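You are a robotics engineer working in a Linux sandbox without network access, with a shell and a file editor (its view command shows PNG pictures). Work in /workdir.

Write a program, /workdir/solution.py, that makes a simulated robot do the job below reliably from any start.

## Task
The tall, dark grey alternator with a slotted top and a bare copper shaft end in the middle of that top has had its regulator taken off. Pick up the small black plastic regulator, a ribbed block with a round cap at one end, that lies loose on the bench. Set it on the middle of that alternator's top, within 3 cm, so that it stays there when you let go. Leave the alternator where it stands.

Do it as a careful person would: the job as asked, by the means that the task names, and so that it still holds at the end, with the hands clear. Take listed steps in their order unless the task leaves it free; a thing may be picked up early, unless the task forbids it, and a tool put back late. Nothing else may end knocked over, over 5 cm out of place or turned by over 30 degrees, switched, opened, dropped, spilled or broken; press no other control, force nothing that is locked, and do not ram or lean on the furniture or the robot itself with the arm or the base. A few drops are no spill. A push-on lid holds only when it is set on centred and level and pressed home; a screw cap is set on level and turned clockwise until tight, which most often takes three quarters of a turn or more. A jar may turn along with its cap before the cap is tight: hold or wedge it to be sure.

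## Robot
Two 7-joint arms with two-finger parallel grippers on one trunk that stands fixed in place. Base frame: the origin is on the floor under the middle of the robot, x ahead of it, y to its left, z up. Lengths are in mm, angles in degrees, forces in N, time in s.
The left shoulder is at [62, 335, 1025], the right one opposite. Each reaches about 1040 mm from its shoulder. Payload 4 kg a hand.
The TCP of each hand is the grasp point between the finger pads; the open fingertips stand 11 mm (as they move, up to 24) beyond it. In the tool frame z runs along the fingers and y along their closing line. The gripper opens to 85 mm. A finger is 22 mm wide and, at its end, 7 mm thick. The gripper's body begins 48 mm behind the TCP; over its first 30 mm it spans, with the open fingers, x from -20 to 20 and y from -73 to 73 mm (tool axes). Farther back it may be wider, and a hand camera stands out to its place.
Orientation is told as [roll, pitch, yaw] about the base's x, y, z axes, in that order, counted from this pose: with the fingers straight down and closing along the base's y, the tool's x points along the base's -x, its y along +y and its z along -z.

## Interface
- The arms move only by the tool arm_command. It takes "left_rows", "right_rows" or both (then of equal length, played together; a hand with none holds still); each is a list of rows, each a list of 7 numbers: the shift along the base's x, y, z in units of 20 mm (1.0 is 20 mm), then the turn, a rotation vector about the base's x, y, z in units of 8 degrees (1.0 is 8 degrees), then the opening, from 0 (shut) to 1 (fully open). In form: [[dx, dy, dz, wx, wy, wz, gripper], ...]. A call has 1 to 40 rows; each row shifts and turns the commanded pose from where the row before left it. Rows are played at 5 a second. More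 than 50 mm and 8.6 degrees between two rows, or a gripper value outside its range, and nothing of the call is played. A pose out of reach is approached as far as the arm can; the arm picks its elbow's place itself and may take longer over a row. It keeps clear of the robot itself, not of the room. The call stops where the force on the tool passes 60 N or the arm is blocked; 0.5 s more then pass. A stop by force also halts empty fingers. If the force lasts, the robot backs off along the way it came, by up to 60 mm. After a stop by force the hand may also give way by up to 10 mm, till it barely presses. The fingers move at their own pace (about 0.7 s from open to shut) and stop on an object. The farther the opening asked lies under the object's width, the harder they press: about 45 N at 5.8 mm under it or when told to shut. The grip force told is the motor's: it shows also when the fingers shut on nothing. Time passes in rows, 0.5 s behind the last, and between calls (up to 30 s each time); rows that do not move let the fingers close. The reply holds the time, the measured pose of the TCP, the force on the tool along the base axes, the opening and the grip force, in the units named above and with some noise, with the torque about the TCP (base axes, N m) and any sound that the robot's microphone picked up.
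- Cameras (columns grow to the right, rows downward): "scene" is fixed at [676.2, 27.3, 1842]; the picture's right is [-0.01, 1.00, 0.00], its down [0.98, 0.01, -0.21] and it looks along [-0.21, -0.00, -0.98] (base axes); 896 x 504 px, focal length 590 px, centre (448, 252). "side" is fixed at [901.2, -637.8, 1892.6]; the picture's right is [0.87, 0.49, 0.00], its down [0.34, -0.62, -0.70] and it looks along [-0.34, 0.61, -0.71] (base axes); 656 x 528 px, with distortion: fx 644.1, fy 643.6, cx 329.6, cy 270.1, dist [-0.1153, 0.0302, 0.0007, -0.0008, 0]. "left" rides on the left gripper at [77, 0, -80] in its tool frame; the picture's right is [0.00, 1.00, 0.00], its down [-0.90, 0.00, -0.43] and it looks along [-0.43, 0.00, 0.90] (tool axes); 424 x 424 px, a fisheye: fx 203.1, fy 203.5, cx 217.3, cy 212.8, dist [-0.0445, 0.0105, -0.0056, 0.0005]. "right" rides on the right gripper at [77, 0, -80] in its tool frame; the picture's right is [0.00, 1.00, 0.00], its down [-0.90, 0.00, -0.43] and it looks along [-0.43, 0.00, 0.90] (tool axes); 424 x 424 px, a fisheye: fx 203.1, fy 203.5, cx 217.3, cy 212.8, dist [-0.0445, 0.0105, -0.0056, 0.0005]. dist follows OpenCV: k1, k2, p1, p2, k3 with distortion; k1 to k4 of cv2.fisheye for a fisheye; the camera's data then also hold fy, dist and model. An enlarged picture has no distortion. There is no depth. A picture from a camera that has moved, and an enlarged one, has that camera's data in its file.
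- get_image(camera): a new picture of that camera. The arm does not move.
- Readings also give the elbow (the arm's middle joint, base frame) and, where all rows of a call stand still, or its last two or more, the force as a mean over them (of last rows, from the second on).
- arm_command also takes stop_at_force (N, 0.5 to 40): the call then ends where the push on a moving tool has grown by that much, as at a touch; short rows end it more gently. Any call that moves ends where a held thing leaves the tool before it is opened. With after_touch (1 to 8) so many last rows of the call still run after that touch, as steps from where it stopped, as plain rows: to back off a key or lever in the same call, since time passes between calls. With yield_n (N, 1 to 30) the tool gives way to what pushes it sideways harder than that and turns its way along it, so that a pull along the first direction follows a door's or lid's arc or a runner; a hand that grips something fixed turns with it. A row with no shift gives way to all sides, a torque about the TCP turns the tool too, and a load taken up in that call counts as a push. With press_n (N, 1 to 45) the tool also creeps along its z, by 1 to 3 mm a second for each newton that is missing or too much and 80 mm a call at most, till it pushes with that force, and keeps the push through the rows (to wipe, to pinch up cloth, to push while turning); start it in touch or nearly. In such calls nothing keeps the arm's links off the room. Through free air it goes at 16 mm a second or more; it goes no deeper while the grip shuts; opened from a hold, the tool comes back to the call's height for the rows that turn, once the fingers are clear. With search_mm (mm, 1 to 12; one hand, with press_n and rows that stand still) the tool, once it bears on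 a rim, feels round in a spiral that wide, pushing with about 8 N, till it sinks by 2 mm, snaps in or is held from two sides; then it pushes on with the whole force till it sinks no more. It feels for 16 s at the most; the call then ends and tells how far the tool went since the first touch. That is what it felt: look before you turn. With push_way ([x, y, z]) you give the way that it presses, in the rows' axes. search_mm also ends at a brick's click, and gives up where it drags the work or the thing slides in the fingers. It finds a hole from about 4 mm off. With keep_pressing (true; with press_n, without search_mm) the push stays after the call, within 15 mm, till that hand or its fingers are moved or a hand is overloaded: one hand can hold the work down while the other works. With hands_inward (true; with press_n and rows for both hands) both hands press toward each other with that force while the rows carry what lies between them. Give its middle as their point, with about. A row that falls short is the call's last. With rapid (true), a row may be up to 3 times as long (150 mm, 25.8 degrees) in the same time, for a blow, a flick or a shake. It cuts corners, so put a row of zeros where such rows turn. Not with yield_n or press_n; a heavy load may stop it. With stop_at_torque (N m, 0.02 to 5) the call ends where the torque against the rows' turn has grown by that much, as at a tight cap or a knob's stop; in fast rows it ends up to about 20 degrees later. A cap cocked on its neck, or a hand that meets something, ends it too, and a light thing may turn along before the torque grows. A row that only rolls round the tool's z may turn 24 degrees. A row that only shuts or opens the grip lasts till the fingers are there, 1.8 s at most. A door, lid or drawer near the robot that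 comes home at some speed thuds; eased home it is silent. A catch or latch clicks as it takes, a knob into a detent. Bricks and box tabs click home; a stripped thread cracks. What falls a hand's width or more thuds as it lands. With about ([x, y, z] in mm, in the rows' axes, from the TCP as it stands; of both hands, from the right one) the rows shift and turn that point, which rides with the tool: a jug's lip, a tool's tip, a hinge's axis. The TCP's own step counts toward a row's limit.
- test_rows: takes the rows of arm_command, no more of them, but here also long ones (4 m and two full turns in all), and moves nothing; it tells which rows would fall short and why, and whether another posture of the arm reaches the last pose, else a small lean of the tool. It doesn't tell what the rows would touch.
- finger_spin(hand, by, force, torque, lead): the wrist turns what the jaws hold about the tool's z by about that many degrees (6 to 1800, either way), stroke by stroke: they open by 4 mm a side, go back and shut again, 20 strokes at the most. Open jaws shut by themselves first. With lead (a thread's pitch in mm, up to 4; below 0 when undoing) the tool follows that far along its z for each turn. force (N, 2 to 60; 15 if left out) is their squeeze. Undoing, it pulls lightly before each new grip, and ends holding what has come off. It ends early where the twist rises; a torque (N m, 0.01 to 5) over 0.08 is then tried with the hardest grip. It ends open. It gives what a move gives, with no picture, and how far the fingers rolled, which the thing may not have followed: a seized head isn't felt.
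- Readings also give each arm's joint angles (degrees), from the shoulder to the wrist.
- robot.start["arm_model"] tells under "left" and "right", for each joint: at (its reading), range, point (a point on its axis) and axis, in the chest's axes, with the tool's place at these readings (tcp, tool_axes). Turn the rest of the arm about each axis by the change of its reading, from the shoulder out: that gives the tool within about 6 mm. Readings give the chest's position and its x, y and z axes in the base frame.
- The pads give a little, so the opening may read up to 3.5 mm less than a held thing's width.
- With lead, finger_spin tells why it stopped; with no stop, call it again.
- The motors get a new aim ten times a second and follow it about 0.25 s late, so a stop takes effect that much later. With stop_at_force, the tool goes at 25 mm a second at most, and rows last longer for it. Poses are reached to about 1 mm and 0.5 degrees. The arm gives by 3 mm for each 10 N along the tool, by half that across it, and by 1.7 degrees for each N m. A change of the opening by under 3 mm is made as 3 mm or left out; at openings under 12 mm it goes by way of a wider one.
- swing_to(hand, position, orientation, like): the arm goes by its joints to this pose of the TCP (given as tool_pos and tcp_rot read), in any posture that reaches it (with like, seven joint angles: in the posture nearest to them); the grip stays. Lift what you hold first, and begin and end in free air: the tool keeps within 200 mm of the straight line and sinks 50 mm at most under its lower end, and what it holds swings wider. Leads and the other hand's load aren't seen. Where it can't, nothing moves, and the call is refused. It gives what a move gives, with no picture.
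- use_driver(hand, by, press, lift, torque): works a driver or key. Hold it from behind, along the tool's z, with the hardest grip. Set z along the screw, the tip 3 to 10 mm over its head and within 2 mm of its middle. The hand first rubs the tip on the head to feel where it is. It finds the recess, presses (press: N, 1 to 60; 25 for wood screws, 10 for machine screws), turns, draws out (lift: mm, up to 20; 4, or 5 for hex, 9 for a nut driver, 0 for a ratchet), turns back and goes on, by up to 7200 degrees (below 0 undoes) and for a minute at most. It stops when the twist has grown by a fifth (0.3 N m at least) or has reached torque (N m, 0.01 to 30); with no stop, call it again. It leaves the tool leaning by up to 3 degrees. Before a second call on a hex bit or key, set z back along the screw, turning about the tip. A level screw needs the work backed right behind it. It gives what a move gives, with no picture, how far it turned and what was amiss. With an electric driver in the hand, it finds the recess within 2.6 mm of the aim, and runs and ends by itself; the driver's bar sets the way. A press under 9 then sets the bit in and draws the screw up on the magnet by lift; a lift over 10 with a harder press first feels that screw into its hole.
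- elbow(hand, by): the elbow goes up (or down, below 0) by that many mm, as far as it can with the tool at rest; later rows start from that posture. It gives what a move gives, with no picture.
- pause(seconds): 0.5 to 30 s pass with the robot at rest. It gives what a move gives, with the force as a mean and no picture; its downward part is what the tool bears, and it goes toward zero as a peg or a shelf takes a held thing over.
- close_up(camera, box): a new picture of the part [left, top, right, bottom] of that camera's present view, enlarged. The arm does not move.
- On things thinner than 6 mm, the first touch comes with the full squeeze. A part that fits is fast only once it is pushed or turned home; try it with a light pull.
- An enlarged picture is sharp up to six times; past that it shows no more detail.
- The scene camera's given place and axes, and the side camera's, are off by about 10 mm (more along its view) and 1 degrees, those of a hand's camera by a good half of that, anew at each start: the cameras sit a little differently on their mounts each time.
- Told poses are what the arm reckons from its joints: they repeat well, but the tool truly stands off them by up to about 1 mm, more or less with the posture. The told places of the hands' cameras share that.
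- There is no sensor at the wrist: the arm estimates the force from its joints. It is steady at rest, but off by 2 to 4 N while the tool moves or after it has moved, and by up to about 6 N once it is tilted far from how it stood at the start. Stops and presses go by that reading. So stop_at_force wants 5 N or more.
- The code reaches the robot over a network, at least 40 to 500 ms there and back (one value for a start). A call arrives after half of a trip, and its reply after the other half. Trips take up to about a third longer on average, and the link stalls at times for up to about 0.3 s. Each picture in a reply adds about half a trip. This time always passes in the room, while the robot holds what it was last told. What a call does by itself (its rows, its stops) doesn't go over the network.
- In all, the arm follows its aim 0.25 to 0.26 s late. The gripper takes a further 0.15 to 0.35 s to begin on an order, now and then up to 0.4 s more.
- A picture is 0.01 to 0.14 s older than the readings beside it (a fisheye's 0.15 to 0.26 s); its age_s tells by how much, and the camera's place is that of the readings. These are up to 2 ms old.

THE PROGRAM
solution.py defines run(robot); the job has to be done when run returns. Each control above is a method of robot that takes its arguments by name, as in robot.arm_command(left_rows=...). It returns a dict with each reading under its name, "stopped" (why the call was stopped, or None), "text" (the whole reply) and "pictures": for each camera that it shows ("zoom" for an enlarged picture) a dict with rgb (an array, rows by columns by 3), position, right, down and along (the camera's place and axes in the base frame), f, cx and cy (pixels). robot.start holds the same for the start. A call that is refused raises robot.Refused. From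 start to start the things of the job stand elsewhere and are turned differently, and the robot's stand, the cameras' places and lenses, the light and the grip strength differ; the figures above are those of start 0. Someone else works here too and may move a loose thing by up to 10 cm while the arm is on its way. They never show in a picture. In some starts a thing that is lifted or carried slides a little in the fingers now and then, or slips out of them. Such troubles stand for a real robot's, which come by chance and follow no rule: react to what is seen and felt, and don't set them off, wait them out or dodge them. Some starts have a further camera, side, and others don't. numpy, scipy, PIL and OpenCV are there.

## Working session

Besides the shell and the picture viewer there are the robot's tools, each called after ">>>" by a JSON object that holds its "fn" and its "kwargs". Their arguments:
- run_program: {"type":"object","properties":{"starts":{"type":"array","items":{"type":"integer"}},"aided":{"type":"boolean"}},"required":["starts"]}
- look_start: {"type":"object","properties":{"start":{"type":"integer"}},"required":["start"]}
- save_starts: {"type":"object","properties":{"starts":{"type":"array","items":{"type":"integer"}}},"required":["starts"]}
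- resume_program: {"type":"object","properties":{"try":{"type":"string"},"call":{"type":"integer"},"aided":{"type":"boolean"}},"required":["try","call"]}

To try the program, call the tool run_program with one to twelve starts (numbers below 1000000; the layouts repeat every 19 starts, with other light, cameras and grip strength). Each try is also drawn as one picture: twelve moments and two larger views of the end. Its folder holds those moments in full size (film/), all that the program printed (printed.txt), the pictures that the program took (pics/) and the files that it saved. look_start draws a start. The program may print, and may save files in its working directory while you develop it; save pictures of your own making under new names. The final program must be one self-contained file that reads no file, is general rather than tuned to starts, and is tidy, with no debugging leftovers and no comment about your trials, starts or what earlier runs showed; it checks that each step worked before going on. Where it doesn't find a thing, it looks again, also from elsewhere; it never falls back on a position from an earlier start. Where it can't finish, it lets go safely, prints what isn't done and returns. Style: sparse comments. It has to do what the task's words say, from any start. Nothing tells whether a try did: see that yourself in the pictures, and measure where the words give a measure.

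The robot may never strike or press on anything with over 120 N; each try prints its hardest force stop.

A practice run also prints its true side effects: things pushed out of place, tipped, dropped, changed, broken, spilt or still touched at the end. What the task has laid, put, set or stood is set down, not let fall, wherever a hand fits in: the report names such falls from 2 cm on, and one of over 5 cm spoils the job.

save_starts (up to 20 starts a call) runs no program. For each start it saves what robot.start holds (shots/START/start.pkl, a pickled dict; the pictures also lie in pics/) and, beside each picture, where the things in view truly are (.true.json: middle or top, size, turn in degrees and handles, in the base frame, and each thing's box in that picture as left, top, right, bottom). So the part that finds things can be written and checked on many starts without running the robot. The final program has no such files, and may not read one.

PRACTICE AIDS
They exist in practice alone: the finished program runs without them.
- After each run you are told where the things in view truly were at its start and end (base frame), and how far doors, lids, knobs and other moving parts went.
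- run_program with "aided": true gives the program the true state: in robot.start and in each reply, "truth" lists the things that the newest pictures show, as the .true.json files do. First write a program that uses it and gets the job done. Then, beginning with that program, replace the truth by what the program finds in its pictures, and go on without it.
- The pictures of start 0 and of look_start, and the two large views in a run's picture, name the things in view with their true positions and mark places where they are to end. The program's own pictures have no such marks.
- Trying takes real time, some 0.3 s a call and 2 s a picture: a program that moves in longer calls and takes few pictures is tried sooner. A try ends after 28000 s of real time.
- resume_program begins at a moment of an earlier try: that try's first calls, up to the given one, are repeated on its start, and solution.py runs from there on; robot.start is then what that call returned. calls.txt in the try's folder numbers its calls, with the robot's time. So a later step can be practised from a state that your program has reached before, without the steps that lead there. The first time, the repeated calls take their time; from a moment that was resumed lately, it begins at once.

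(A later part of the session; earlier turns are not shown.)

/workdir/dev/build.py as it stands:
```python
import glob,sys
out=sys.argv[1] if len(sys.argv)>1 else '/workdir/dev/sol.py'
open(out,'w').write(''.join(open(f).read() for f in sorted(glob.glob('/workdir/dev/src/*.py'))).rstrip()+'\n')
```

View /workdir/pics/a.png

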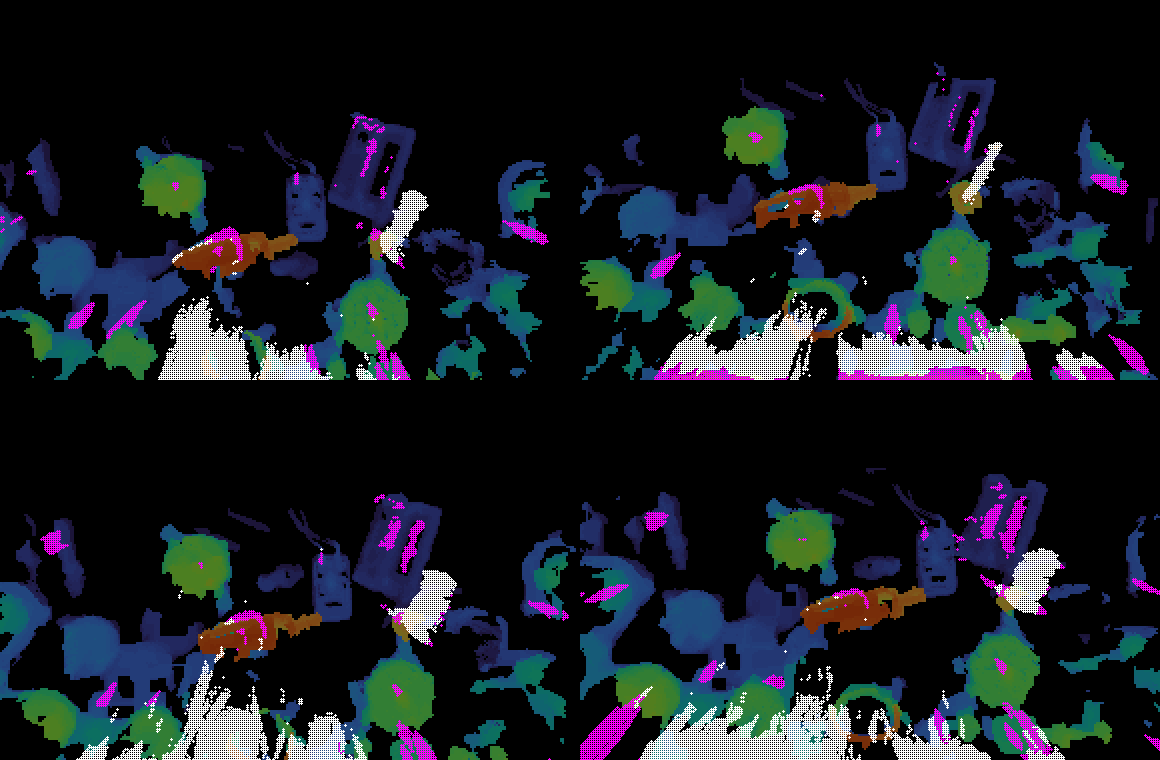

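```bash
cd /workdir; ls dev dev/src; wc -l dev/src/*; cat dev/mk.sh; cat dev/src/1_*.py dev/src/2_*.py dev/src/3_*.py
```

```text
dev:
base.py
build.py
cal.py
cal_0.pkl
cal_1.pkl
cal_7.pkl
cal_o0.pkl
cal_o14.pkl
cal_o18.pkl
cal_o8.pkl
data.py
debug.py
fu.py
g.py
inhand.py
lg.py
looks.py
mk.sh
mod.py
params.pkl
plantest.py
refine.py
room_0.pkl
room_1.pkl
room_7.pkl
room_o0.pkl
room_o14.pkl
room_o18.pkl
room_o8.pkl
sol.py
src
src_with_slide
st.py
sv_013_start8.pkl
sv_015_start11.pkl
sv_015_start6.pkl
sv_015_start9.pkl
sv_017_start14.pkl
sv_018_start5.pkl
vis.py

dev/src:
1_geometry.py
2_pictures.py
3_room.py
4_models.py
5_finding.py
6_planning.py
7_job.py
  161 dev/src/1_geometry.py
  144 dev/src/2_pictures.py
  160 dev/src/3_room.py
  121 dev/src/4_models.py
  124 dev/src/5_finding.py
  221 dev/src/6_planning.py
  300 dev/src/7_job.py
 1231 total
cd /workdir; python3 dev/build.py solution.py; [ "$1" = clean ] || cat dev/debug.py >> solution.py; python3 -c "import ast;ast.parse(open('/workdir/solution.py').read())"
"""Sets the loose regulator on the middle of the dark alternator's top.

The hand camera surveys the bench. Its pictures give its own true mounting, a map of
the free space and the places of both parts. Lengths are in mm, angles in degrees.
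"""
import functools
import itertools

import cv2
import numpy as np
from scipy import ndimage
from scipy.optimize import least_squares
from scipy.spatial import ConvexHull
from scipy.spatial.transform import Rotation
from scipy.special import softmax

rng = np.random.default_rng(0)
norm = np.linalg.norm
UP = np.array([0.0, 0.0, 1.0])


class Trouble(Exception):
    """A step did not work."""


# Geometry: a pose is a 4 x 4 matrix, or a stack of them.

def unit(v):
    return v / (norm(v, axis=-1, keepdims=True) + 1e-12)


def polar(radius, azimuth, z=0.0):
    a = np.radians(azimuth)
    return np.stack(np.broadcast_arrays(radius * np.cos(a), radius * np.sin(a), z), -1)


def pose(position=(0, 0, 0), rotvec=(0, 0, 0)):
    position, rotvec = np.broadcast_arrays(np.asarray(position, float), np.asarray(rotvec, float))
    T = np.zeros(position.shape[:-1] + (4, 4))
    T[..., :3, :3] = Rotation.from_rotvec(rotvec.copy(), degrees=True).as_matrix()
    T[..., :3, 3] = position
    T[..., 3, 3] = 1
    return T


def turn(axis, angle):
    return pose(rotvec=np.multiply.outer(angle, np.eye(3)["xyz".index(axis)]))


def frame(position, x, y, z):
    T = pose(position)
    T[:3, :3] = Rotation.from_matrix(np.column_stack([x, y, z])).as_matrix()
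    return T


def inv(T):
    return np.linalg.inv(T)


def apply(T, points):
    return points @ np.swapaxes(T[..., :3, :3], -1, -2) + T[..., None, :3, 3]


def shifted(T, by):
    return pose(by) @ T


def turn_between(A, B):
    return Rotation.from_matrix(B[..., :3, :3] @ np.swapaxes(A[..., :3, :3], -1, -2)).as_rotvec(degrees=True)


def between(A, B, share):
    """The poses that lie these shares of the way from A to B."""
    share = np.asarray(share, float)[..., None]
    T = pose(rotvec=share * turn_between(A, B)) @ A
    T[..., :3, 3] = A[:3, 3] + share * (B[:3, 3] - A[:3, 3])
    return T


def along(a, b, step):
    n = max(1, round(norm(b - a) / step))
    return a + np.outer((np.arange(n) + 0.5) / n, b - a)


class Prism:
    """A convex outline, drawn out along an axis from lo to hi."""

    def __init__(self, outline, lo, hi, axis=2, shine=0):
        self.shine = shine
        low, high = (np.insert(np.array(outline, float), axis, h, axis=1) for h in (lo, hi))
        self.corners = np.vstack([low, high])
        self.edges = [*zip(low, high), *zip(low, np.roll(low, 1, 0)), *zip(high, np.roll(high, 1, 0))]
        self.planes = np.unique(ConvexHull(self.corners).equations.round(4), axis=0)

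    def skin(self, step):
        lo, hi = self.corners.min(0), self.corners.max(0)
        axes = [np.linspace(a, b, int(np.ceil((b - a) / step)) + 1) for a, b in zip(lo, hi)]
        grid = np.stack(np.meshgrid(*axes), -1).reshape(-1, 3)
        depth = grid @ self.planes[:, :3].T + self.planes[:, 3]
        face, depth = depth.argmax(1), depth.max(1)
        faces = (grid - self.planes[face, :3] * depth[:, None])[(depth < 0.01) & (depth > -0.7 * step)]
        return thinned(np.vstack([self.corners, *(along(a, b, step) for a, b in self.edges), faces]), 0.8 * step)

    def hit(self, origin, rays):
        """How far each ray goes till it meets the prism, and the normal there."""
        slope = rays @ self.planes[:, :3].T + 1e-12
        reach = -(self.planes[:, :3] @ origin + self.planes[:, 3]) / slope
        entry = np.where(slope < 0, reach, -np.inf)
        near, far = entry.max(1), np.where(slope > 0, reach, np.inf).min(1)
        return np.where((near < far) & (near > 0), near, np.inf), self.planes[entry.argmax(1), :3]


def thinned(points, step):
    return points[np.unique(np.round(points / step), axis=0, return_index=True)[1]]


def skin(prisms, step):
    return np.vstack([p.skin(step) for p in prisms])


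def gap(prisms, points):
    """About how far each point lies outside the prisms."""
    return np.min([(points @ p.planes[:, :3].T + p.planes[:, 3]).max(-1) for p in prisms], axis=0)


def rect(a0, a1, b0, b1):
    return [(a0, b0), (a1, b0), (a1, b1), (a0, b1)]


def disc(a, b, radius, sides=16):
    return polar(radius, np.arange(sides) * 360 / sides)[:, :2] + (a, b)


# The hand, in the tool's frame.

CAMERA = frame([77, 0, -80], [0, 1, 0], [-0.9, 0, -0.43], [-0.43, 0, 0.9])
OPEN = 85.0
WRIST = np.array([0.0, 0.0, -310.0])
HAND = [Prism(rect(-20, 20, -38, 38), -105, -47), Prism(disc(0, 0, 40, 12), -280, -100),
        Prism(disc(0, 0, 48, 12), -355, -270), Prism(rect(-53, -28, -18, 18), -119, -81),
        Prism(rect(60, 98, -17, 17), -116, -76), Prism(rect(30, 70, -17, 17), -145, -100),
        Prism(rect(35, 81, -47, 47), -168, -143)]


def fingertip(width):
    """How far the fingertips stand beyond the TCP."""
    return np.sqrt(57.5 ** 2 - (width / 2 - 5.7) ** 2) - 33


def fingers(width):
    h, t = width / 2, fingertip(width)
    links = (([(h, t), (h + 8, t), (h + 9, t - 38), (h, t - 38)], 11),
             ([(h, t - 34), (h + 12, t - 32), (h + 31, t - 46), (h + 31, t - 56), (h, t - 50)], 14),
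             ([(h + 31, t - 48), (69, -72), (69, -92), (10, -84), (h, t - 46)], 20))
    return [Prism(np.multiply(outline, (side, 1)), -x, x, axis=0) for outline, x in links for side in (1, -1)]


def leaning(azimuth, lean, spin):
    """The tool with its wrist leant toward the azimuth. At spin 0 the camera is on the low side."""
    return turn("z", azimuth) @ turn("y", lean) @ turn("x", 180) @ turn("z", spin)


# Pictures

def sample(image, uv, outside=0.0):
    flat = np.ascontiguousarray(uv, "f4").reshape(-1, 2)
    rows = np.pad(flat, ((0, -len(flat) % 1024), (0, 0))).reshape(-1, 1024, 2)
    values = cv2.remap(image, rows, None, cv2.INTER_LINEAR, borderValue=(outside,) * 4)
    return values.reshape((-1,) + image.shape[2:])[:len(flat)].reshape(uv.shape[:-1] + image.shape[2:])


def blurred(image, sigma):
    return cv2.GaussianBlur(image, (0, 0), sigma)


class View:
    """A picture of the hand's camera, whole or enlarged."""

    def __init__(self, picture, width, held=None, offset=np.eye(4)):
        self.rgb = np.asarray(picture["rgb"], "f4")
        self.grey = self.rgb.mean(2)
        self.log = np.log(self.grey + 20)
        self.focal = np.array([picture["f"], picture.get("fy", picture["f"])])
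        self.centre = np.array([picture["cx"], picture["cy"]]) - 0.5
        self.bend = picture["dist"] if picture.get("model") == "fisheye" else None
        self.told = frame(*(picture[k] for k in ("position", "right", "down", "along")))
        self.tool = self.told @ inv(CAMERA)
        self.width, self.held = width, held
        self.mount(offset)

    def mount(self, offset):
        """Puts the camera that far off its told place, and masks what the hand hides."""
        self.pose = self.told @ offset
        self.eye = self.pose[:3, 3]
        v, u = np.indices(self.grey.shape)
        self.rays = (self.bearings(np.dstack([u, v])) @ self.pose[:3, :3].T).astype("f4")
        self.free = np.ones(self.grey.shape, "f4")
        if self.bend is not None:
            self.free[np.hypot(u - u.mean(), v - v.mean()) > u.mean() - 8] = 0
        self.hide(self.tool, fingers(self.width) + HAND[:1])
        if self.held is not None:
            self.hide(self.tool @ self.held, REGULATOR.parts)

    def hide(self, T, prisms):
        for prism in prisms:
            points = apply(inv(self.pose) @ T, prism.skin(8))
            points = points[unit(points)[:, 2] > 0.3]
            if len(points) > 2:
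                cv2.fillConvexPoly(self.free, cv2.convexHull(self.pixels(points).astype("i4")), 0)
        self.free = cv2.erode(self.free, np.ones((5, 5), "u1"))

    def stretch(self, angle):
        return 1 + angle ** 2 * np.polyval(self.bend[::-1], angle ** 2)

    def pixels(self, points):
        xy, z = points[..., :2], points[..., 2:]
        if self.bend is None:
            return xy / np.maximum(z, 1.0) * self.focal + self.centre
        r = np.hypot(xy[..., :1], xy[..., 1:]) + 1e-9
        angle = np.minimum(np.arctan2(r, z), 1.3)
        return xy * (angle * self.stretch(angle) / r) * self.focal + self.centre

    def project(self, points):
        return self.pixels((points - self.eye) @ self.pose[:3, :3])

    def bearings(self, uv):
        xy = (uv - self.centre) / self.focal
        if self.bend is None:
            return unit(np.insert(xy, 2, 1.0, axis=-1))
        angle = r = norm(xy, axis=-1, keepdims=True)
        for _ in range(5):
            angle = r / self.stretch(np.minimum(angle, 1.3))
        return np.concatenate([unit(xy) * np.sin(angle), np.cos(angle)], -1)

    def at(self, image, points, outside=0.0):
        return sample(image, self.project(points), outside)

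    def scale(self, point):
        """Pixels to the mm there."""
        return self.focal[0] / norm(point - self.eye)


def features(view):
    image = cv2.resize((255 * (view.grey / 255) ** 0.7).astype("u1"), None, fx=2, fy=2, interpolation=cv2.INTER_CUBIC)
    mask = cv2.resize(cv2.erode(view.free, np.ones((9, 9))), None, fx=2, fy=2).astype("u1")
    points, marks = cv2.SIFT_create(3000, contrastThreshold=0.015, enable_precise_upscale=True).detectAndCompute(image, mask)
    if len(points) < 2:
        return np.zeros((2, 3)), np.zeros((2, 128))
    return view.bearings(np.array([p.pt for p in points]) / 2 - 0.25), np.sqrt(marks / marks.sum(1, keepdims=True))


def matches(views):
    """Features seen twice: the two views' numbers and the two bearings."""
    found, pairs = [features(v) for v in views], []
    for i, j in itertools.combinations(range(len(views)), 2):
        unlike = 1 - found[i][1] @ found[j][1].T
        best, two = unlike.argmin(1), np.partition(unlike, 1, axis=1)
        good = (unlike.argmin(0)[best] == np.arange(len(best))) & (two[:, 0] < 0.6 * two[:, 1])
        a, b = found[i][0][good], found[j][0][best[good]]
        ray_a, ray_b = a @ views[i].told[:3, :3].T, b @ views[j].told[:3, :3].T
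        off_plane = (unit(np.cross(views[j].eye - views[i].eye, ray_a)) * ray_b).sum(1)
        good = (np.abs(off_plane) < 0.06) & ((ray_a * ray_b).sum(1) < 0.998)
        pairs.append((np.full(good.sum(), i), np.full(good.sum(), j), a[good], b[good]))
    return [np.concatenate(column) for column in zip(*pairs)]


def calibrate(views):
    """Finds the camera's offset on its mount, at which matched rays meet. Returns it and those points."""
    first, second, a, b = matches(views)
    if len(a) < 200:
        raise Trouble("the pictures have too little in common")
    told = np.array([v.told for v in views])

    def offsets(x):
        own = x[:6] + (x[6:].reshape(-1, 6) if len(x) > 6 else 0)
        return pose(own[..., :3], own[..., 3:])

    def rays(x):
        T = told @ offsets(x)
        return (T[first, :3, 3], np.einsum("nij,nj->ni", T[first, :3, :3], a),
                T[second, :3, 3], np.einsum("nij,nj->ni", T[second, :3, :3], b))

    def miss(x):
        p, u, q, v = rays(x)
        m, n = np.cross(q - p, u), np.cross(q - p, v)
        return views[0].focal[0] * (m * v).sum(1) / np.sqrt((m * m + n * n).sum(1))

    def weighed(x):
        e = miss(x) / 0.3
        return np.r_[np.sign(e) * np.sqrt(np.log1p(e * e)), x / spread]

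    x = np.zeros(6)
    for scale in (2.0, 0.5):
        x = least_squares(lambda y: np.r_[miss(y), y / np.repeat([20, 2], 3)], x, loss="cauchy", f_scale=scale).x
    good = np.abs(miss(x)) < 1
    first, second, a, b = first[good], second[good], a[good], b[good]
    spread = np.r_[np.repeat([6, 0.7], 3), np.tile(np.repeat([0.4, 0.06], 3), len(views))]
    x = least_squares(weighed, np.r_[x, np.zeros(6 * len(views))], ftol=1e-4).x
    for view, offset in zip(views, offsets(x)):
        view.mount(offset)
    p, u, q, v = rays(x)
    n = np.cross(u, v)
    points = p + u * ((np.cross(q - p, v) * n).sum(1) / (n * n).sum(1))[:, None]
    return offsets(x[:6]), points[norm(n, axis=1) > 0.2]


# The room

def grid(xs, ys, z):
    return np.stack(np.broadcast_arrays(xs[:, None], ys[None, :], z), -1)


def ranges(view, others, heights):
    """How far off the thing in each pixel is: the level plane at which the views agree best."""
    def mean(image, size=7):
        return cv2.blur(image, (size, size))

    def texture(v):
        without_red = np.log(v.rgb[..., 1:].mean(2) + 20)
        return blurred(without_red, 0.7) - blurred(without_red, 4)

    shape = view.grey.shape[::-1]
    drop = np.maximum(-view.rays[..., 2], 0.15)
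    slopes = cv2.resize(view.rays / drop[..., None], None, fx=0.25, fy=0.25)
    a, textures = texture(view), [texture(v) for v in others]
    noise = 0.02 ** 2
    mean_a = mean(a)
    spread_a = np.abs(mean(a * a) - mean_a ** 2) + noise
    scores = []
    for z in heights:
        best = [np.zeros_like(a)] * 3
        for other, image in zip(others, textures):
            uv = cv2.resize(other.project(view.eye + slopes * (view.eye[2] - z)).astype("f4"), shape)
            b = cv2.remap(image, uv, None, cv2.INTER_LINEAR)
            mean_b = mean(b)
            alike = (mean(a * b) - mean_a * mean_b) / np.sqrt(spread_a * (np.abs(mean(b * b) - mean_b ** 2) + noise))
            alike = mean(alike * cv2.remap(other.free, uv, None, cv2.INTER_NEAREST), 3)
            for k in range(3):
                best[k], alike = np.maximum(best[k], alike), np.minimum(best[k], alike)
        scores.append(sum(best) / 3)
    scores = np.array(scores)
    k = np.clip(scores.argmax(0), 1, len(heights) - 2)
    lo, mid, hi = (np.take_along_axis(scores, k[None] + d, 0)[0] for d in (-1, 0, 1))
    z = heights[k] + (heights[1] - heights[0]) * np.clip((hi - lo) / np.maximum(4 * mid - 2 * hi - 2 * lo, 1e-4), -0.5, 0.5)
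    return np.where((mid > 0.5) & (view.free > 0) & (drop > 0.3), (view.eye[2] - z) / drop, np.nan).astype("f4")


def agreed_ranges(views, heights):
    """Each view's ranges, where three more views bear them out."""
    found = [ranges(v, sorted(views, key=lambda o: norm(o.eye - v.eye))[1:7], heights) for v in views]
    kept = []
    for view, own in zip(views, found):
        known = np.isfinite(own)
        points = view.eye + view.rays[known] * own[known, None]
        votes = sum(np.abs(v.at(r, points, np.nan) - norm(points - v.eye, axis=1)) < 5
                    for v, r in zip(views, found) if v is not view)
        known[known] = votes >= 3
        kept.append(np.where(known, own, np.nan))
    return kept


def plain(view):
    """The pixels that look like the bare bench top: light, even and without colour."""
    grey, colour = blurred(view.grey, 0.7), blurred(view.rgb, 0.7)
    below = (view.free > 0) & (view.rays[..., 2] < -0.7)
    level = np.percentile(grey[below], 85)
    colour = colour / np.median(colour[below & (grey >= level)], axis=0)
    neutral = np.ptp(colour, axis=2) < 0.2 * colour.max(2)
    even = np.hypot(*np.gradient(np.log(grey + 25))) < 0.06
    return ((grey > 0.5 * level) & neutral & even & (view.rays[..., 2] < -0.3)) * view.free


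def bare_ranges(views, masks, bench):
    """Each view's ranges to the bench top, where it and two more see that bare."""
    found = []
    for view, mask in zip(views, masks):
        reach = (bench - view.eye[2]) / np.minimum(view.rays[..., 2], -0.3)
        votes = sum(v.at(m, view.eye + view.rays * reach[..., None]) for v, m in zip(views, masks))
        found.append(np.where((mask > 0) & (votes > 2.5), reach, np.nan).astype("f4"))
    return found


def on_strands(views, points):
    """Which points lie on thin coloured things, such as a straw, that have no face to take a range from."""
    votes, seen = np.zeros((2, len(points)), "f4")
    for done, view in enumerate(views):
        colour = np.ptp(np.log(blurred(view.rgb, 0.6) + 15), axis=2)
        thin = (cv2.morphologyEx(colour, cv2.MORPH_TOPHAT, np.ones((9, 9))) > 0.15) * view.free
        left = (seen - votes < 2.5) & (done - votes < len(views) - 5)
        uv = view.project(points[left])
        votes[left] += sample(cv2.dilate(thin, np.ones((3, 3))), uv)
        seen[left] += sample(view.free, uv)
    return (votes >= 5.5) & (seen - votes < 2.5)


class Room:
    """The bench's height and rim, and a grid of what stands on it."""
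    CELL = 4.0

    def __init__(self, views, heights):
        lowest = np.percentile(heights[heights > np.median(heights) - 200], 5)
        measured = agreed_ranges(views, np.arange(lowest - 20, lowest + 280, 4.0))
        clouds = [v.eye + v.rays * r[..., None] for v, r in zip(views, measured)]
        masks = [plain(v) for v in views]
        even = np.vstack([c[(m > 0) & np.isfinite(r)] for c, m, r in zip(clouds, masks, measured)])
        counts, edges = np.histogram(even[:, 2], np.arange(lowest - 20, lowest + 20, 0.5))
        self.bench = edges[ndimage.gaussian_filter1d(counts.astype(float), 2).argmax()] + 0.25
        bare = bare_ranges(views, masks, self.bench)

        self.corner, shape = np.array([350, -450, self.bench + 5]), np.array([190, 290, 80])
        top = self.counted(even[np.abs(even[:, 2] - self.bench) < 2] + 7 * UP, shape).any(2)
        top &= ndimage.uniform_filter(top.astype("f4"), 7) > 0.4
        self.rim = ConvexHull(self.corner[:2] + (np.argwhere(top) + 0.5) * self.CELL).equations
        points = np.vstack([c[np.isfinite(r) & np.isnan(b)] for c, r, b in zip(clouds, measured, bare)])
        hits = self.counted(points, shape)
        hits *= ndimage.uniform_filter(hits, 3) * 27 >= 10
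        # Whatever lies under a seen surface is solid, unless the views look through it.
        roof = (hits > 0) | ndimage.binary_closing(hits > 0, np.ones((7, 7, 1)))
        self.solid = np.maximum.accumulate(roof[..., ::-1], axis=2)[..., ::-1].copy()
        points = self.points()
        through = sum(v.at(np.where(np.isnan(b), r - 10, b), points, np.nan) > norm(points - v.eye, axis=1)
                      for v, r, b in zip(views, measured, bare))
        support = ndimage.maximum_filter1d(hits, 5, axis=2, origin=-2)
        self.solid[self.solid] = through < 2 + support[self.solid] / 2
        self.update()

    def counted(self, points, shape):
        cells = np.floor((points - self.corner) / self.CELL).astype(int)
        counts = np.zeros(shape, "f4")
        np.add.at(counts, tuple(cells[((cells >= 0) & (cells < shape)).all(1)].T), 1)
        return counts

    def points(self):
        return self.corner + (np.argwhere(self.solid) + 0.5) * self.CELL

    def update(self):
        labels, _ = ndimage.label(self.solid, np.ones((3, 3, 3)))
        self.solid &= (np.bincount(labels.ravel()) >= 12)[labels]
        outside, inside = (ndimage.distance_transform_edt(cells).astype("f4") for cells in (~self.solid, self.solid))
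        self.distance = (outside - np.maximum(inside - 1, 0)) * self.CELL

    def replace(self, T, prisms, margin, others=()):
        """Frees the cells about the prisms at pose T, and fills in the others."""
        self.solid[self.solid] = gap(prisms, apply(inv(T), self.points())) > margin
        if others:
            self.solid |= self.counted(apply(T, skin(others, 3)), self.solid.shape) > 0
        self.update()

    def gap(self, points):
        cells = np.moveaxis((points - self.corner) / self.CELL - 0.5, -1, 0)
        return ndimage.map_coordinates(self.distance, cells, order=1, mode="nearest")

    def inset(self, points):
        """How far inside the seen bench top the points lie."""
        return -(points[..., :2] @ self.rim[:, :2].T + self.rim[:, 2]).max(-1)

    def tops(self):
        """The height of each column over the bench."""
        return (self.solid * (5 + self.CELL * np.arange(1, self.solid.shape[2] + 1, dtype="f4"))).max(2)

    def shows(self, view, point):
        """Whether nothing hides the point from that view."""
        sight = along(point + 35 * unit(view.eye - point), view.eye, 5)
        return view.at(view.free, point[None])[0] > 0.9 and self.gap(sight).min() > 3
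```

```bash
cd /workdir; cat dev/src/4_*.py dev/src/5_*.py
```

```text
# The two parts, and how their edges are fitted to pictures

class Model:
    """Prisms that are dark (shine 0), grey (1) or bright metal (2), before a ground of a given shine."""

    def __init__(self, parts, ground=1.6):
        self.parts, self.ground = parts, ground
        edges = [edge for part in parts for edge in part.edges]
        pieces = [along(a, b, 2.0) for a, b in edges]
        self.points = np.vstack(pieces)
        self.ways = np.repeat([unit(b - a) for a, b in edges], [len(p) for p in pieces], axis=0)

    def seen(self, eye, points):
        rays = unit(points - eye)
        depths, normals = zip(*(part.hit(eye, rays) for part in self.parts))
        first, each = np.argmin(depths, 0), np.arange(len(rays))
        depth = np.minimum(np.array(depths)[first, each], 1e4)
        shine = np.where(depth < 1e4, np.array([part.shine for part in self.parts])[first], self.ground)
        return depth, np.array(normals)[first, each], shine

    def edges(self, T, view):
        """Visible edge points, the way across each toward its brighter side, and how sure that is."""
        eye = apply(inv(T), view.eye[None])[0]
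        across = unit(np.cross(self.points - eye, self.ways))
        (d0, n0, s0), (d1, n1, s1) = (self.seen(eye, self.points + k * across) for k in (-0.1, 0.1))
        sure = np.abs(s1 - s0) > 0.5
        sharp = sure | (np.abs(d1 - d0) > 2) | ((n0 * n1).sum(1) < 0.8)
        keep = sharp & (np.abs(np.minimum(d0, d1) - norm(self.points - eye, axis=1)) < 1.5)
        keep &= view.at(view.free, apply(T, self.points)) > 0.9
        return self.points[keep], (across * np.where(s1 < s0, -1, 1)[:, None])[keep], sure[keep]

    def contrast(self, T, tries, view, reach):
        """How well the picture's light and dark agree, that far either side of the edges, for poses near T."""
        points, across, sure = self.edges(T, view)
        if sure.sum() < 30:
            return np.zeros(tries.shape[:-2])
        pixel = 1 / view.scale(T[:3, 3])
        reach = max(reach, pixel)
        image = blurred(view.log, 0.4 * reach / pixel)
        dark, light = (view.at(image, apply(tries, (points + k * across)[sure]), np.nan) for k in (-reach, reach))
        return np.nan_to_num(np.tanh((light - dark) / 0.3)).mean(-1)

    def score(self, T, views):
        return float(np.mean([self.contrast(T, T, view, 1.0) for view in views]))

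    def evidence(self, T, views):
        """Like score, but a sum over the edges: it tells between poses that show different ones."""
        return sum(self.edges(T, view)[2].sum() * (self.contrast(T, T, view, 1.0) - 0.2) for view in views)

    def steps(self, T, view, coarse):
        """For each edge point: how a change of pose moves it, and the steps in brightness found across it."""
        points, across, sure = self.edges(T, view)
        scale = view.scale(T[:3, 3])
        size = max(1 / scale, 0.3 * coarse)
        line = np.arange(-7, 7.1, 0.5) * size
        probes = apply(T, points[:, None] + line[:, None] * across[:, None])
        profile = view.at(blurred(view.grey, 0.6 * size * scale), probes, np.nan) if len(points) else probes[..., 0]
        slope = np.nan_to_num(profile[:, 2:] - profile[:, :-2]) / (np.nan_to_num(profile).mean(1, keepdims=True) + 20)
        slope = np.where(sure[:, None], np.maximum(slope, 0), 0.5 * np.abs(slope))
        a, b, c = slope[:, :-2], slope[:, 1:-1], slope[:, 2:]
        place = line[2:-2] + 0.25 * size * np.clip((c - a) / np.maximum(2 * b - a - c, 1e-6), -1, 1)
        strength = ((b > a) & (b >= c)) * b ** 2 / (b ** 2 + 0.05 ** 2) * np.where(sure, 1, 0.5)[:, None]
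        moves = np.hstack([across, np.radians(np.cross(points, across))])
        return moves, place, strength, np.full(len(points), size)

    def fit(self, T, views, spread, stages=(3, 2, 1, 1)):
        """The pose near T that suits the pictures. Spread: how far T may be off, in its own axes."""
        gone, prior = np.zeros(6), np.diag(np.power(spread, -2.0))
        for coarse in stages:
            moves, place, strength, size = (np.concatenate(c) for c in zip(*(self.steps(T, v, coarse) for v in views)))
            x = np.zeros(6)
            for slack in np.geomspace(3, 1, 8):
                pull = strength * np.exp(-0.5 * ((place - (moves @ x)[:, None]) / (slack * size[:, None])) ** 2)
                aim = (pull * place).sum(1) / (pull.sum(1) + 1e-9)
                weighed = moves.T * (pull.sum(1) / (pull.sum(1) + 0.3) / (4 * size) ** 2)
                x = np.linalg.solve(weighed @ moves + prior, weighed @ aim - prior @ gone)
            gone += x
            T = T @ pose(x[:3], x[3:])
        return T

    def search(self, T, views, spread):
        """Like fit, but from several likely poses. Returns the best one and its score."""
        off = rng.uniform(-1.5, 1.5, (1500, 6)) * spread
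        tries = T @ pose(off[:, :3], off[:, 3:])
        order = np.argsort(-sum(self.contrast(T, tries, view, 2.5) for view in views))
        found = [self.fit(start, views, spread) for start in (T, *tries[order[:3]])]
        scores = [self.score(each, views) for each in found]
        best = np.argmax(np.add(scores, [0.02, 0, 0, 0]))
        return found[best], scores[best]


def pin(radius, azimuth, size, lo, hi, shine=0, sides=10):
    return Prism(disc(*polar(radius, azimuth)[:2], size, sides), lo, hi, shine=shine)


# The regulator's origin is under its middle; y points to the cap.
CAP = Prism(disc(0, 28.7, 14.5, 24), 0, 28)
BODY = Prism([(19.2, -1.2), (21.2, -15.4), (12.2, -31.5), (-12.2, -31.5), (-21.2, -15.4), (-19.2, -1.2)], 0, 15)
REGULATOR = Model([
    CAP, BODY, Prism(rect(-9.3, 9.3, -43.2, -30), 3, 14.6), Prism(rect(-19, 19, 4.4, 13.5), 0, 2),
    Prism([(-10, 0), (10, 0), (10, 19.8), (8, 22.4), (-8, 22.4), (-10, 19.8)], -6.3, 14.1, axis=1),
    Prism(rect(-11.6, 11.6, -22.5, -6.3), 14, 16.8, shine=1),
    *(Prism(rect(x - 0.6, x + 0.6, -21.8, -6.3), 16, 19.2) for x in np.arange(-2, 3) * 4.6),
    *(Prism(rect(x - 1.3, x + 1.3, -1.2, 10.6), 21.5, 22.7, shine=2) for x in (-5.1, 5.1)),
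    *(Prism(disc(x, 9, 5.7, 12), 0, 2, shine=2) for x in (-24, 24))])
REGULATOR_ON_DARK = Model(REGULATOR.parts, 0.3)

# The alternator's origin is on its shaft end; x points to the middle of the rectifier plate.
HEIGHT = 143.0
DIODES = [(33.2, a) for a in (17, 51, 84.5, -17, -51, -84.5)]
BOLTS = [(44.7, a) for a in (98, -32.6, -98)]
STUD = (38.2, 35)
ALTERNATOR = Model([
    pin(0, 0, 65, -120, -42, sides=32), pin(0, 0, 58.3, -50, -24.2, sides=32),
    pin(0, 0, 6.8, -3, 0, sides=12), pin(0, 0, 7.6, -20, -1.4, 2, 12),
    pin(0, 0, 13.6, -30, -23.8, 2, 16), pin(0, 0, 12, -30, -23.6, 0, 16),
    *(pin(*place, 3.7, -9.3, -8.3, 2) for place in DIODES), *(pin(*place, 3.3, -8.2, -7.2, 2) for place in BOLTS),
    *(pin(30.5, a, 5.8, -15.4, -14.4, 2) for a in (-129.5, 129.5)), *(pin(30.5, a, 2.9, -15, -14.2) for a in (-129.5, 129.5)),
    pin(*STUD, 3.3, -3, 9, 2)])


# Finding the parts

STANDING, LYING, LOOSE = np.array([[2, 2, 0.7, 0.01, 0.01, 1.5], [5, 5, 1.5, 0.5, 0.5, 8], [4, 4, 4, 6, 6, 6]])


def peaks(score, apart, count):
    places = np.argwhere((score == ndimage.maximum_filter(score, apart)) & (score > 0))
    return places[np.argsort(-score[tuple(places.T)])[:count]]


def best_views(room, views, point, count):
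    return sorted((v for v in views if room.shows(v, point)), key=lambda v: norm(v.eye - point))[:count]


def dark_with_copper(T, views):
    """Whether the top at T is darker than the bench, and its shaft redder than that top."""
    top, shaft = apply(T, polar(45, np.arange(120, 241, 4), -24)), apply(T, polar(7.5, np.arange(0, 360, 15), -6))
    dark, red = [], []
    for view in views:
        grey, copper = np.median(view.at(view.rgb, top), axis=0) + 1, view.at(view.rgb, shaft) + 1
        dark.append(grey.mean() / np.percentile(view.grey[view.free > 0], 90))
        red.append(np.percentile(copper[:, 0] / copper[:, 2], 75) * grey[2] / grey[0])
    return np.median(dark) < 0.8 and np.median(red) > 1.1


def find_alternator(room, views, last):
    """The tall round top that shows the rectifier's pattern about a copper shaft, or None."""
    near = best_views(room, views, last[:3, 3] + 20 * UP, 6) if last is not None else []
    if len(near) > 1:
        T, score = ALTERNATOR.search(last, near, STANDING)
        if score > 0.18:
            return T
    tops = room.tops()
    radius = room.CELL * norm(np.indices((51, 51)) - 25, axis=0)
    inner, outer = radius < 50, (radius > 80) & (radius < 100)
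    plateau = (cv2.filter2D((np.abs(tops - HEIGHT + 17) < 24).astype("f4"), -1, inner / inner.sum())
               - cv2.filter2D((tops > HEIGHT - 40).astype("f4"), -1, outer / outer.sum()))
    spots = np.array([polar(*place, -8) for place in DIODES + BOLTS])
    offsets = np.stack(np.meshgrid(*[np.arange(-21, 22, 3)] * 2, [-4, 0, 4]), -1).reshape(-1, 1, 3)
    found = []
    for cell in peaks(blurred(plateau, 2) - 0.3, 25, 6):
        middle = np.r_[room.corner[:2] + (cell + 0.5) * room.CELL, room.bench + HEIGHT]
        near = best_views(room, views, middle, 6)
        if len(near) < 2:
            continue
        tries = (pose(middle + offsets[:, 0])[:, None] @ turn("z", np.arange(0, 360, 5.0))).reshape(-1, 4, 4)
        points, shine = apply(tries, spots), 0
        for view in near:
            k = view.scale(middle)
            shine += np.tanh(view.at(blurred(view.log, 2.5 * k) - blurred(view.log, 6 * k), points) / 0.3).mean(1)
        T = ALTERNATOR.fit(tries[shine.argmax()], near, [4, 4, 4, 0.01, 0.01, 4], (1, 1, 1))
        if dark_with_copper(T, near):
            found.append((ALTERNATOR.score(T, near), T))
    score, T = max(found, key=lambda f: f[0], default=(0, None))
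    return T if score > 0.25 else None


REGULATOR_SKIN = skin(REGULATOR.parts, 2.5)
RESTS = [shifted(T, -apply(T, REGULATOR_SKIN)[:, 2].min() * UP) for T in (np.eye(4), turn("x", 12.5) @ turn("y", 180))]


def middle(part):
    return apply(part, 14 * UP[None])[..., 0, :]


def tilt(T):
    return np.degrees(np.arccos(np.clip(T[..., 2, 2], -1, 1)))


def fit_regulator(T, views, spread):
    """The regulator's pose near T, before a light or a dark ground, and a score that is sure from 1 on."""
    (on_light, light), (on_dark, dark) = (model.search(T, views, spread) for model in (REGULATOR, REGULATOR_ON_DARK))
    return (on_light, light / 0.4) if light / 0.4 > dark / 0.5 else (on_dark, dark / 0.5)


def footprint(T, cell, size=55):
    image = np.zeros((size, size), "u1")
    for part in REGULATOR.parts:
        if not part.shine:
            corners = apply(T, part.corners)[:, 1::-1] / cell + size // 2
            cv2.fillConvexPoly(image, cv2.convexHull(np.round(8 * corners).astype("i4")), 1, shift=3)
    return image


def regulator_guesses(room, views, count):
    """Places and yaws at which the bench, seen from above, has a dark patch of the regulator's shape."""
    cell = 2.5
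    xs, ys = np.arange(400, 1050, cell), np.arange(-400, 650, cell)
    points = grid(xs, ys, room.bench + 12)
    seen = np.array([v.at(np.where(v.free > 0, v.log - np.percentile(v.log, 90), np.nan).astype("f4"), points, np.nan)
                     for v in views])
    known = np.isfinite(seen).sum(0)
    light = np.take_along_axis(np.sort(seen, axis=0), (0.75 * known).astype(int)[None], 0)[0]
    light = cv2.morphologyEx(np.clip(np.nan_to_num(light, nan=-0.3), -0.6, 0.1), cv2.MORPH_OPEN, np.ones((5, 5)))
    poses = turn("z", np.arange(0, 360, 10.0))
    scores = []
    for T in poses:
        inner = footprint(T, cell)
        outer = cv2.dilate(inner, cv2.getStructuringElement(cv2.MORPH_ELLIPSE, (9, 9))) - inner
        inner, outer = inner / inner.sum() / 2, outer / outer.sum() / 2
        spread = cv2.filter2D(light ** 2, -1, outer + inner) - cv2.filter2D(light, -1, outer + inner) ** 2
        scores.append(cv2.filter2D(light, -1, outer - inner) / np.sqrt(np.abs(spread) + 0.1 ** 2))
    scores = np.array(scores)
    return [shifted(poses[scores[:, i, j].argmax()], [xs[i], ys[j], room.bench]) for i, j in peaks(scores.max(0), 15, count)]


def likely_places(room, views):
    """Poses at which the regulator may lie, the likeliest first."""
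    found = []
    for guess in regulator_guesses(room, views, 4):
        near = best_views(room, views, middle(guess), 4)
        if near:
            fits = [REGULATOR.search(guess @ turn("z", yaw) @ rest, near, LYING) for rest in RESTS for yaw in (0, 180)]
            found.append(max(fits, key=lambda f: f[1]))
    return [T for T, score in sorted(found, key=lambda f: -f[1]) if score > 0.3]


def identify(guess, views):
    """The regulator's pose near the guess, from enlarged pictures, or None."""
    flat = guess @ inv(RESTS[int(tilt(guess) > 90)])
    fits = [REGULATOR.search(flat @ rest, views, LYING) for rest in RESTS]
    T, score = max(fits, key=lambda f: REGULATOR.evidence(f[0], views))
    return T if score > 0.5 else None
```

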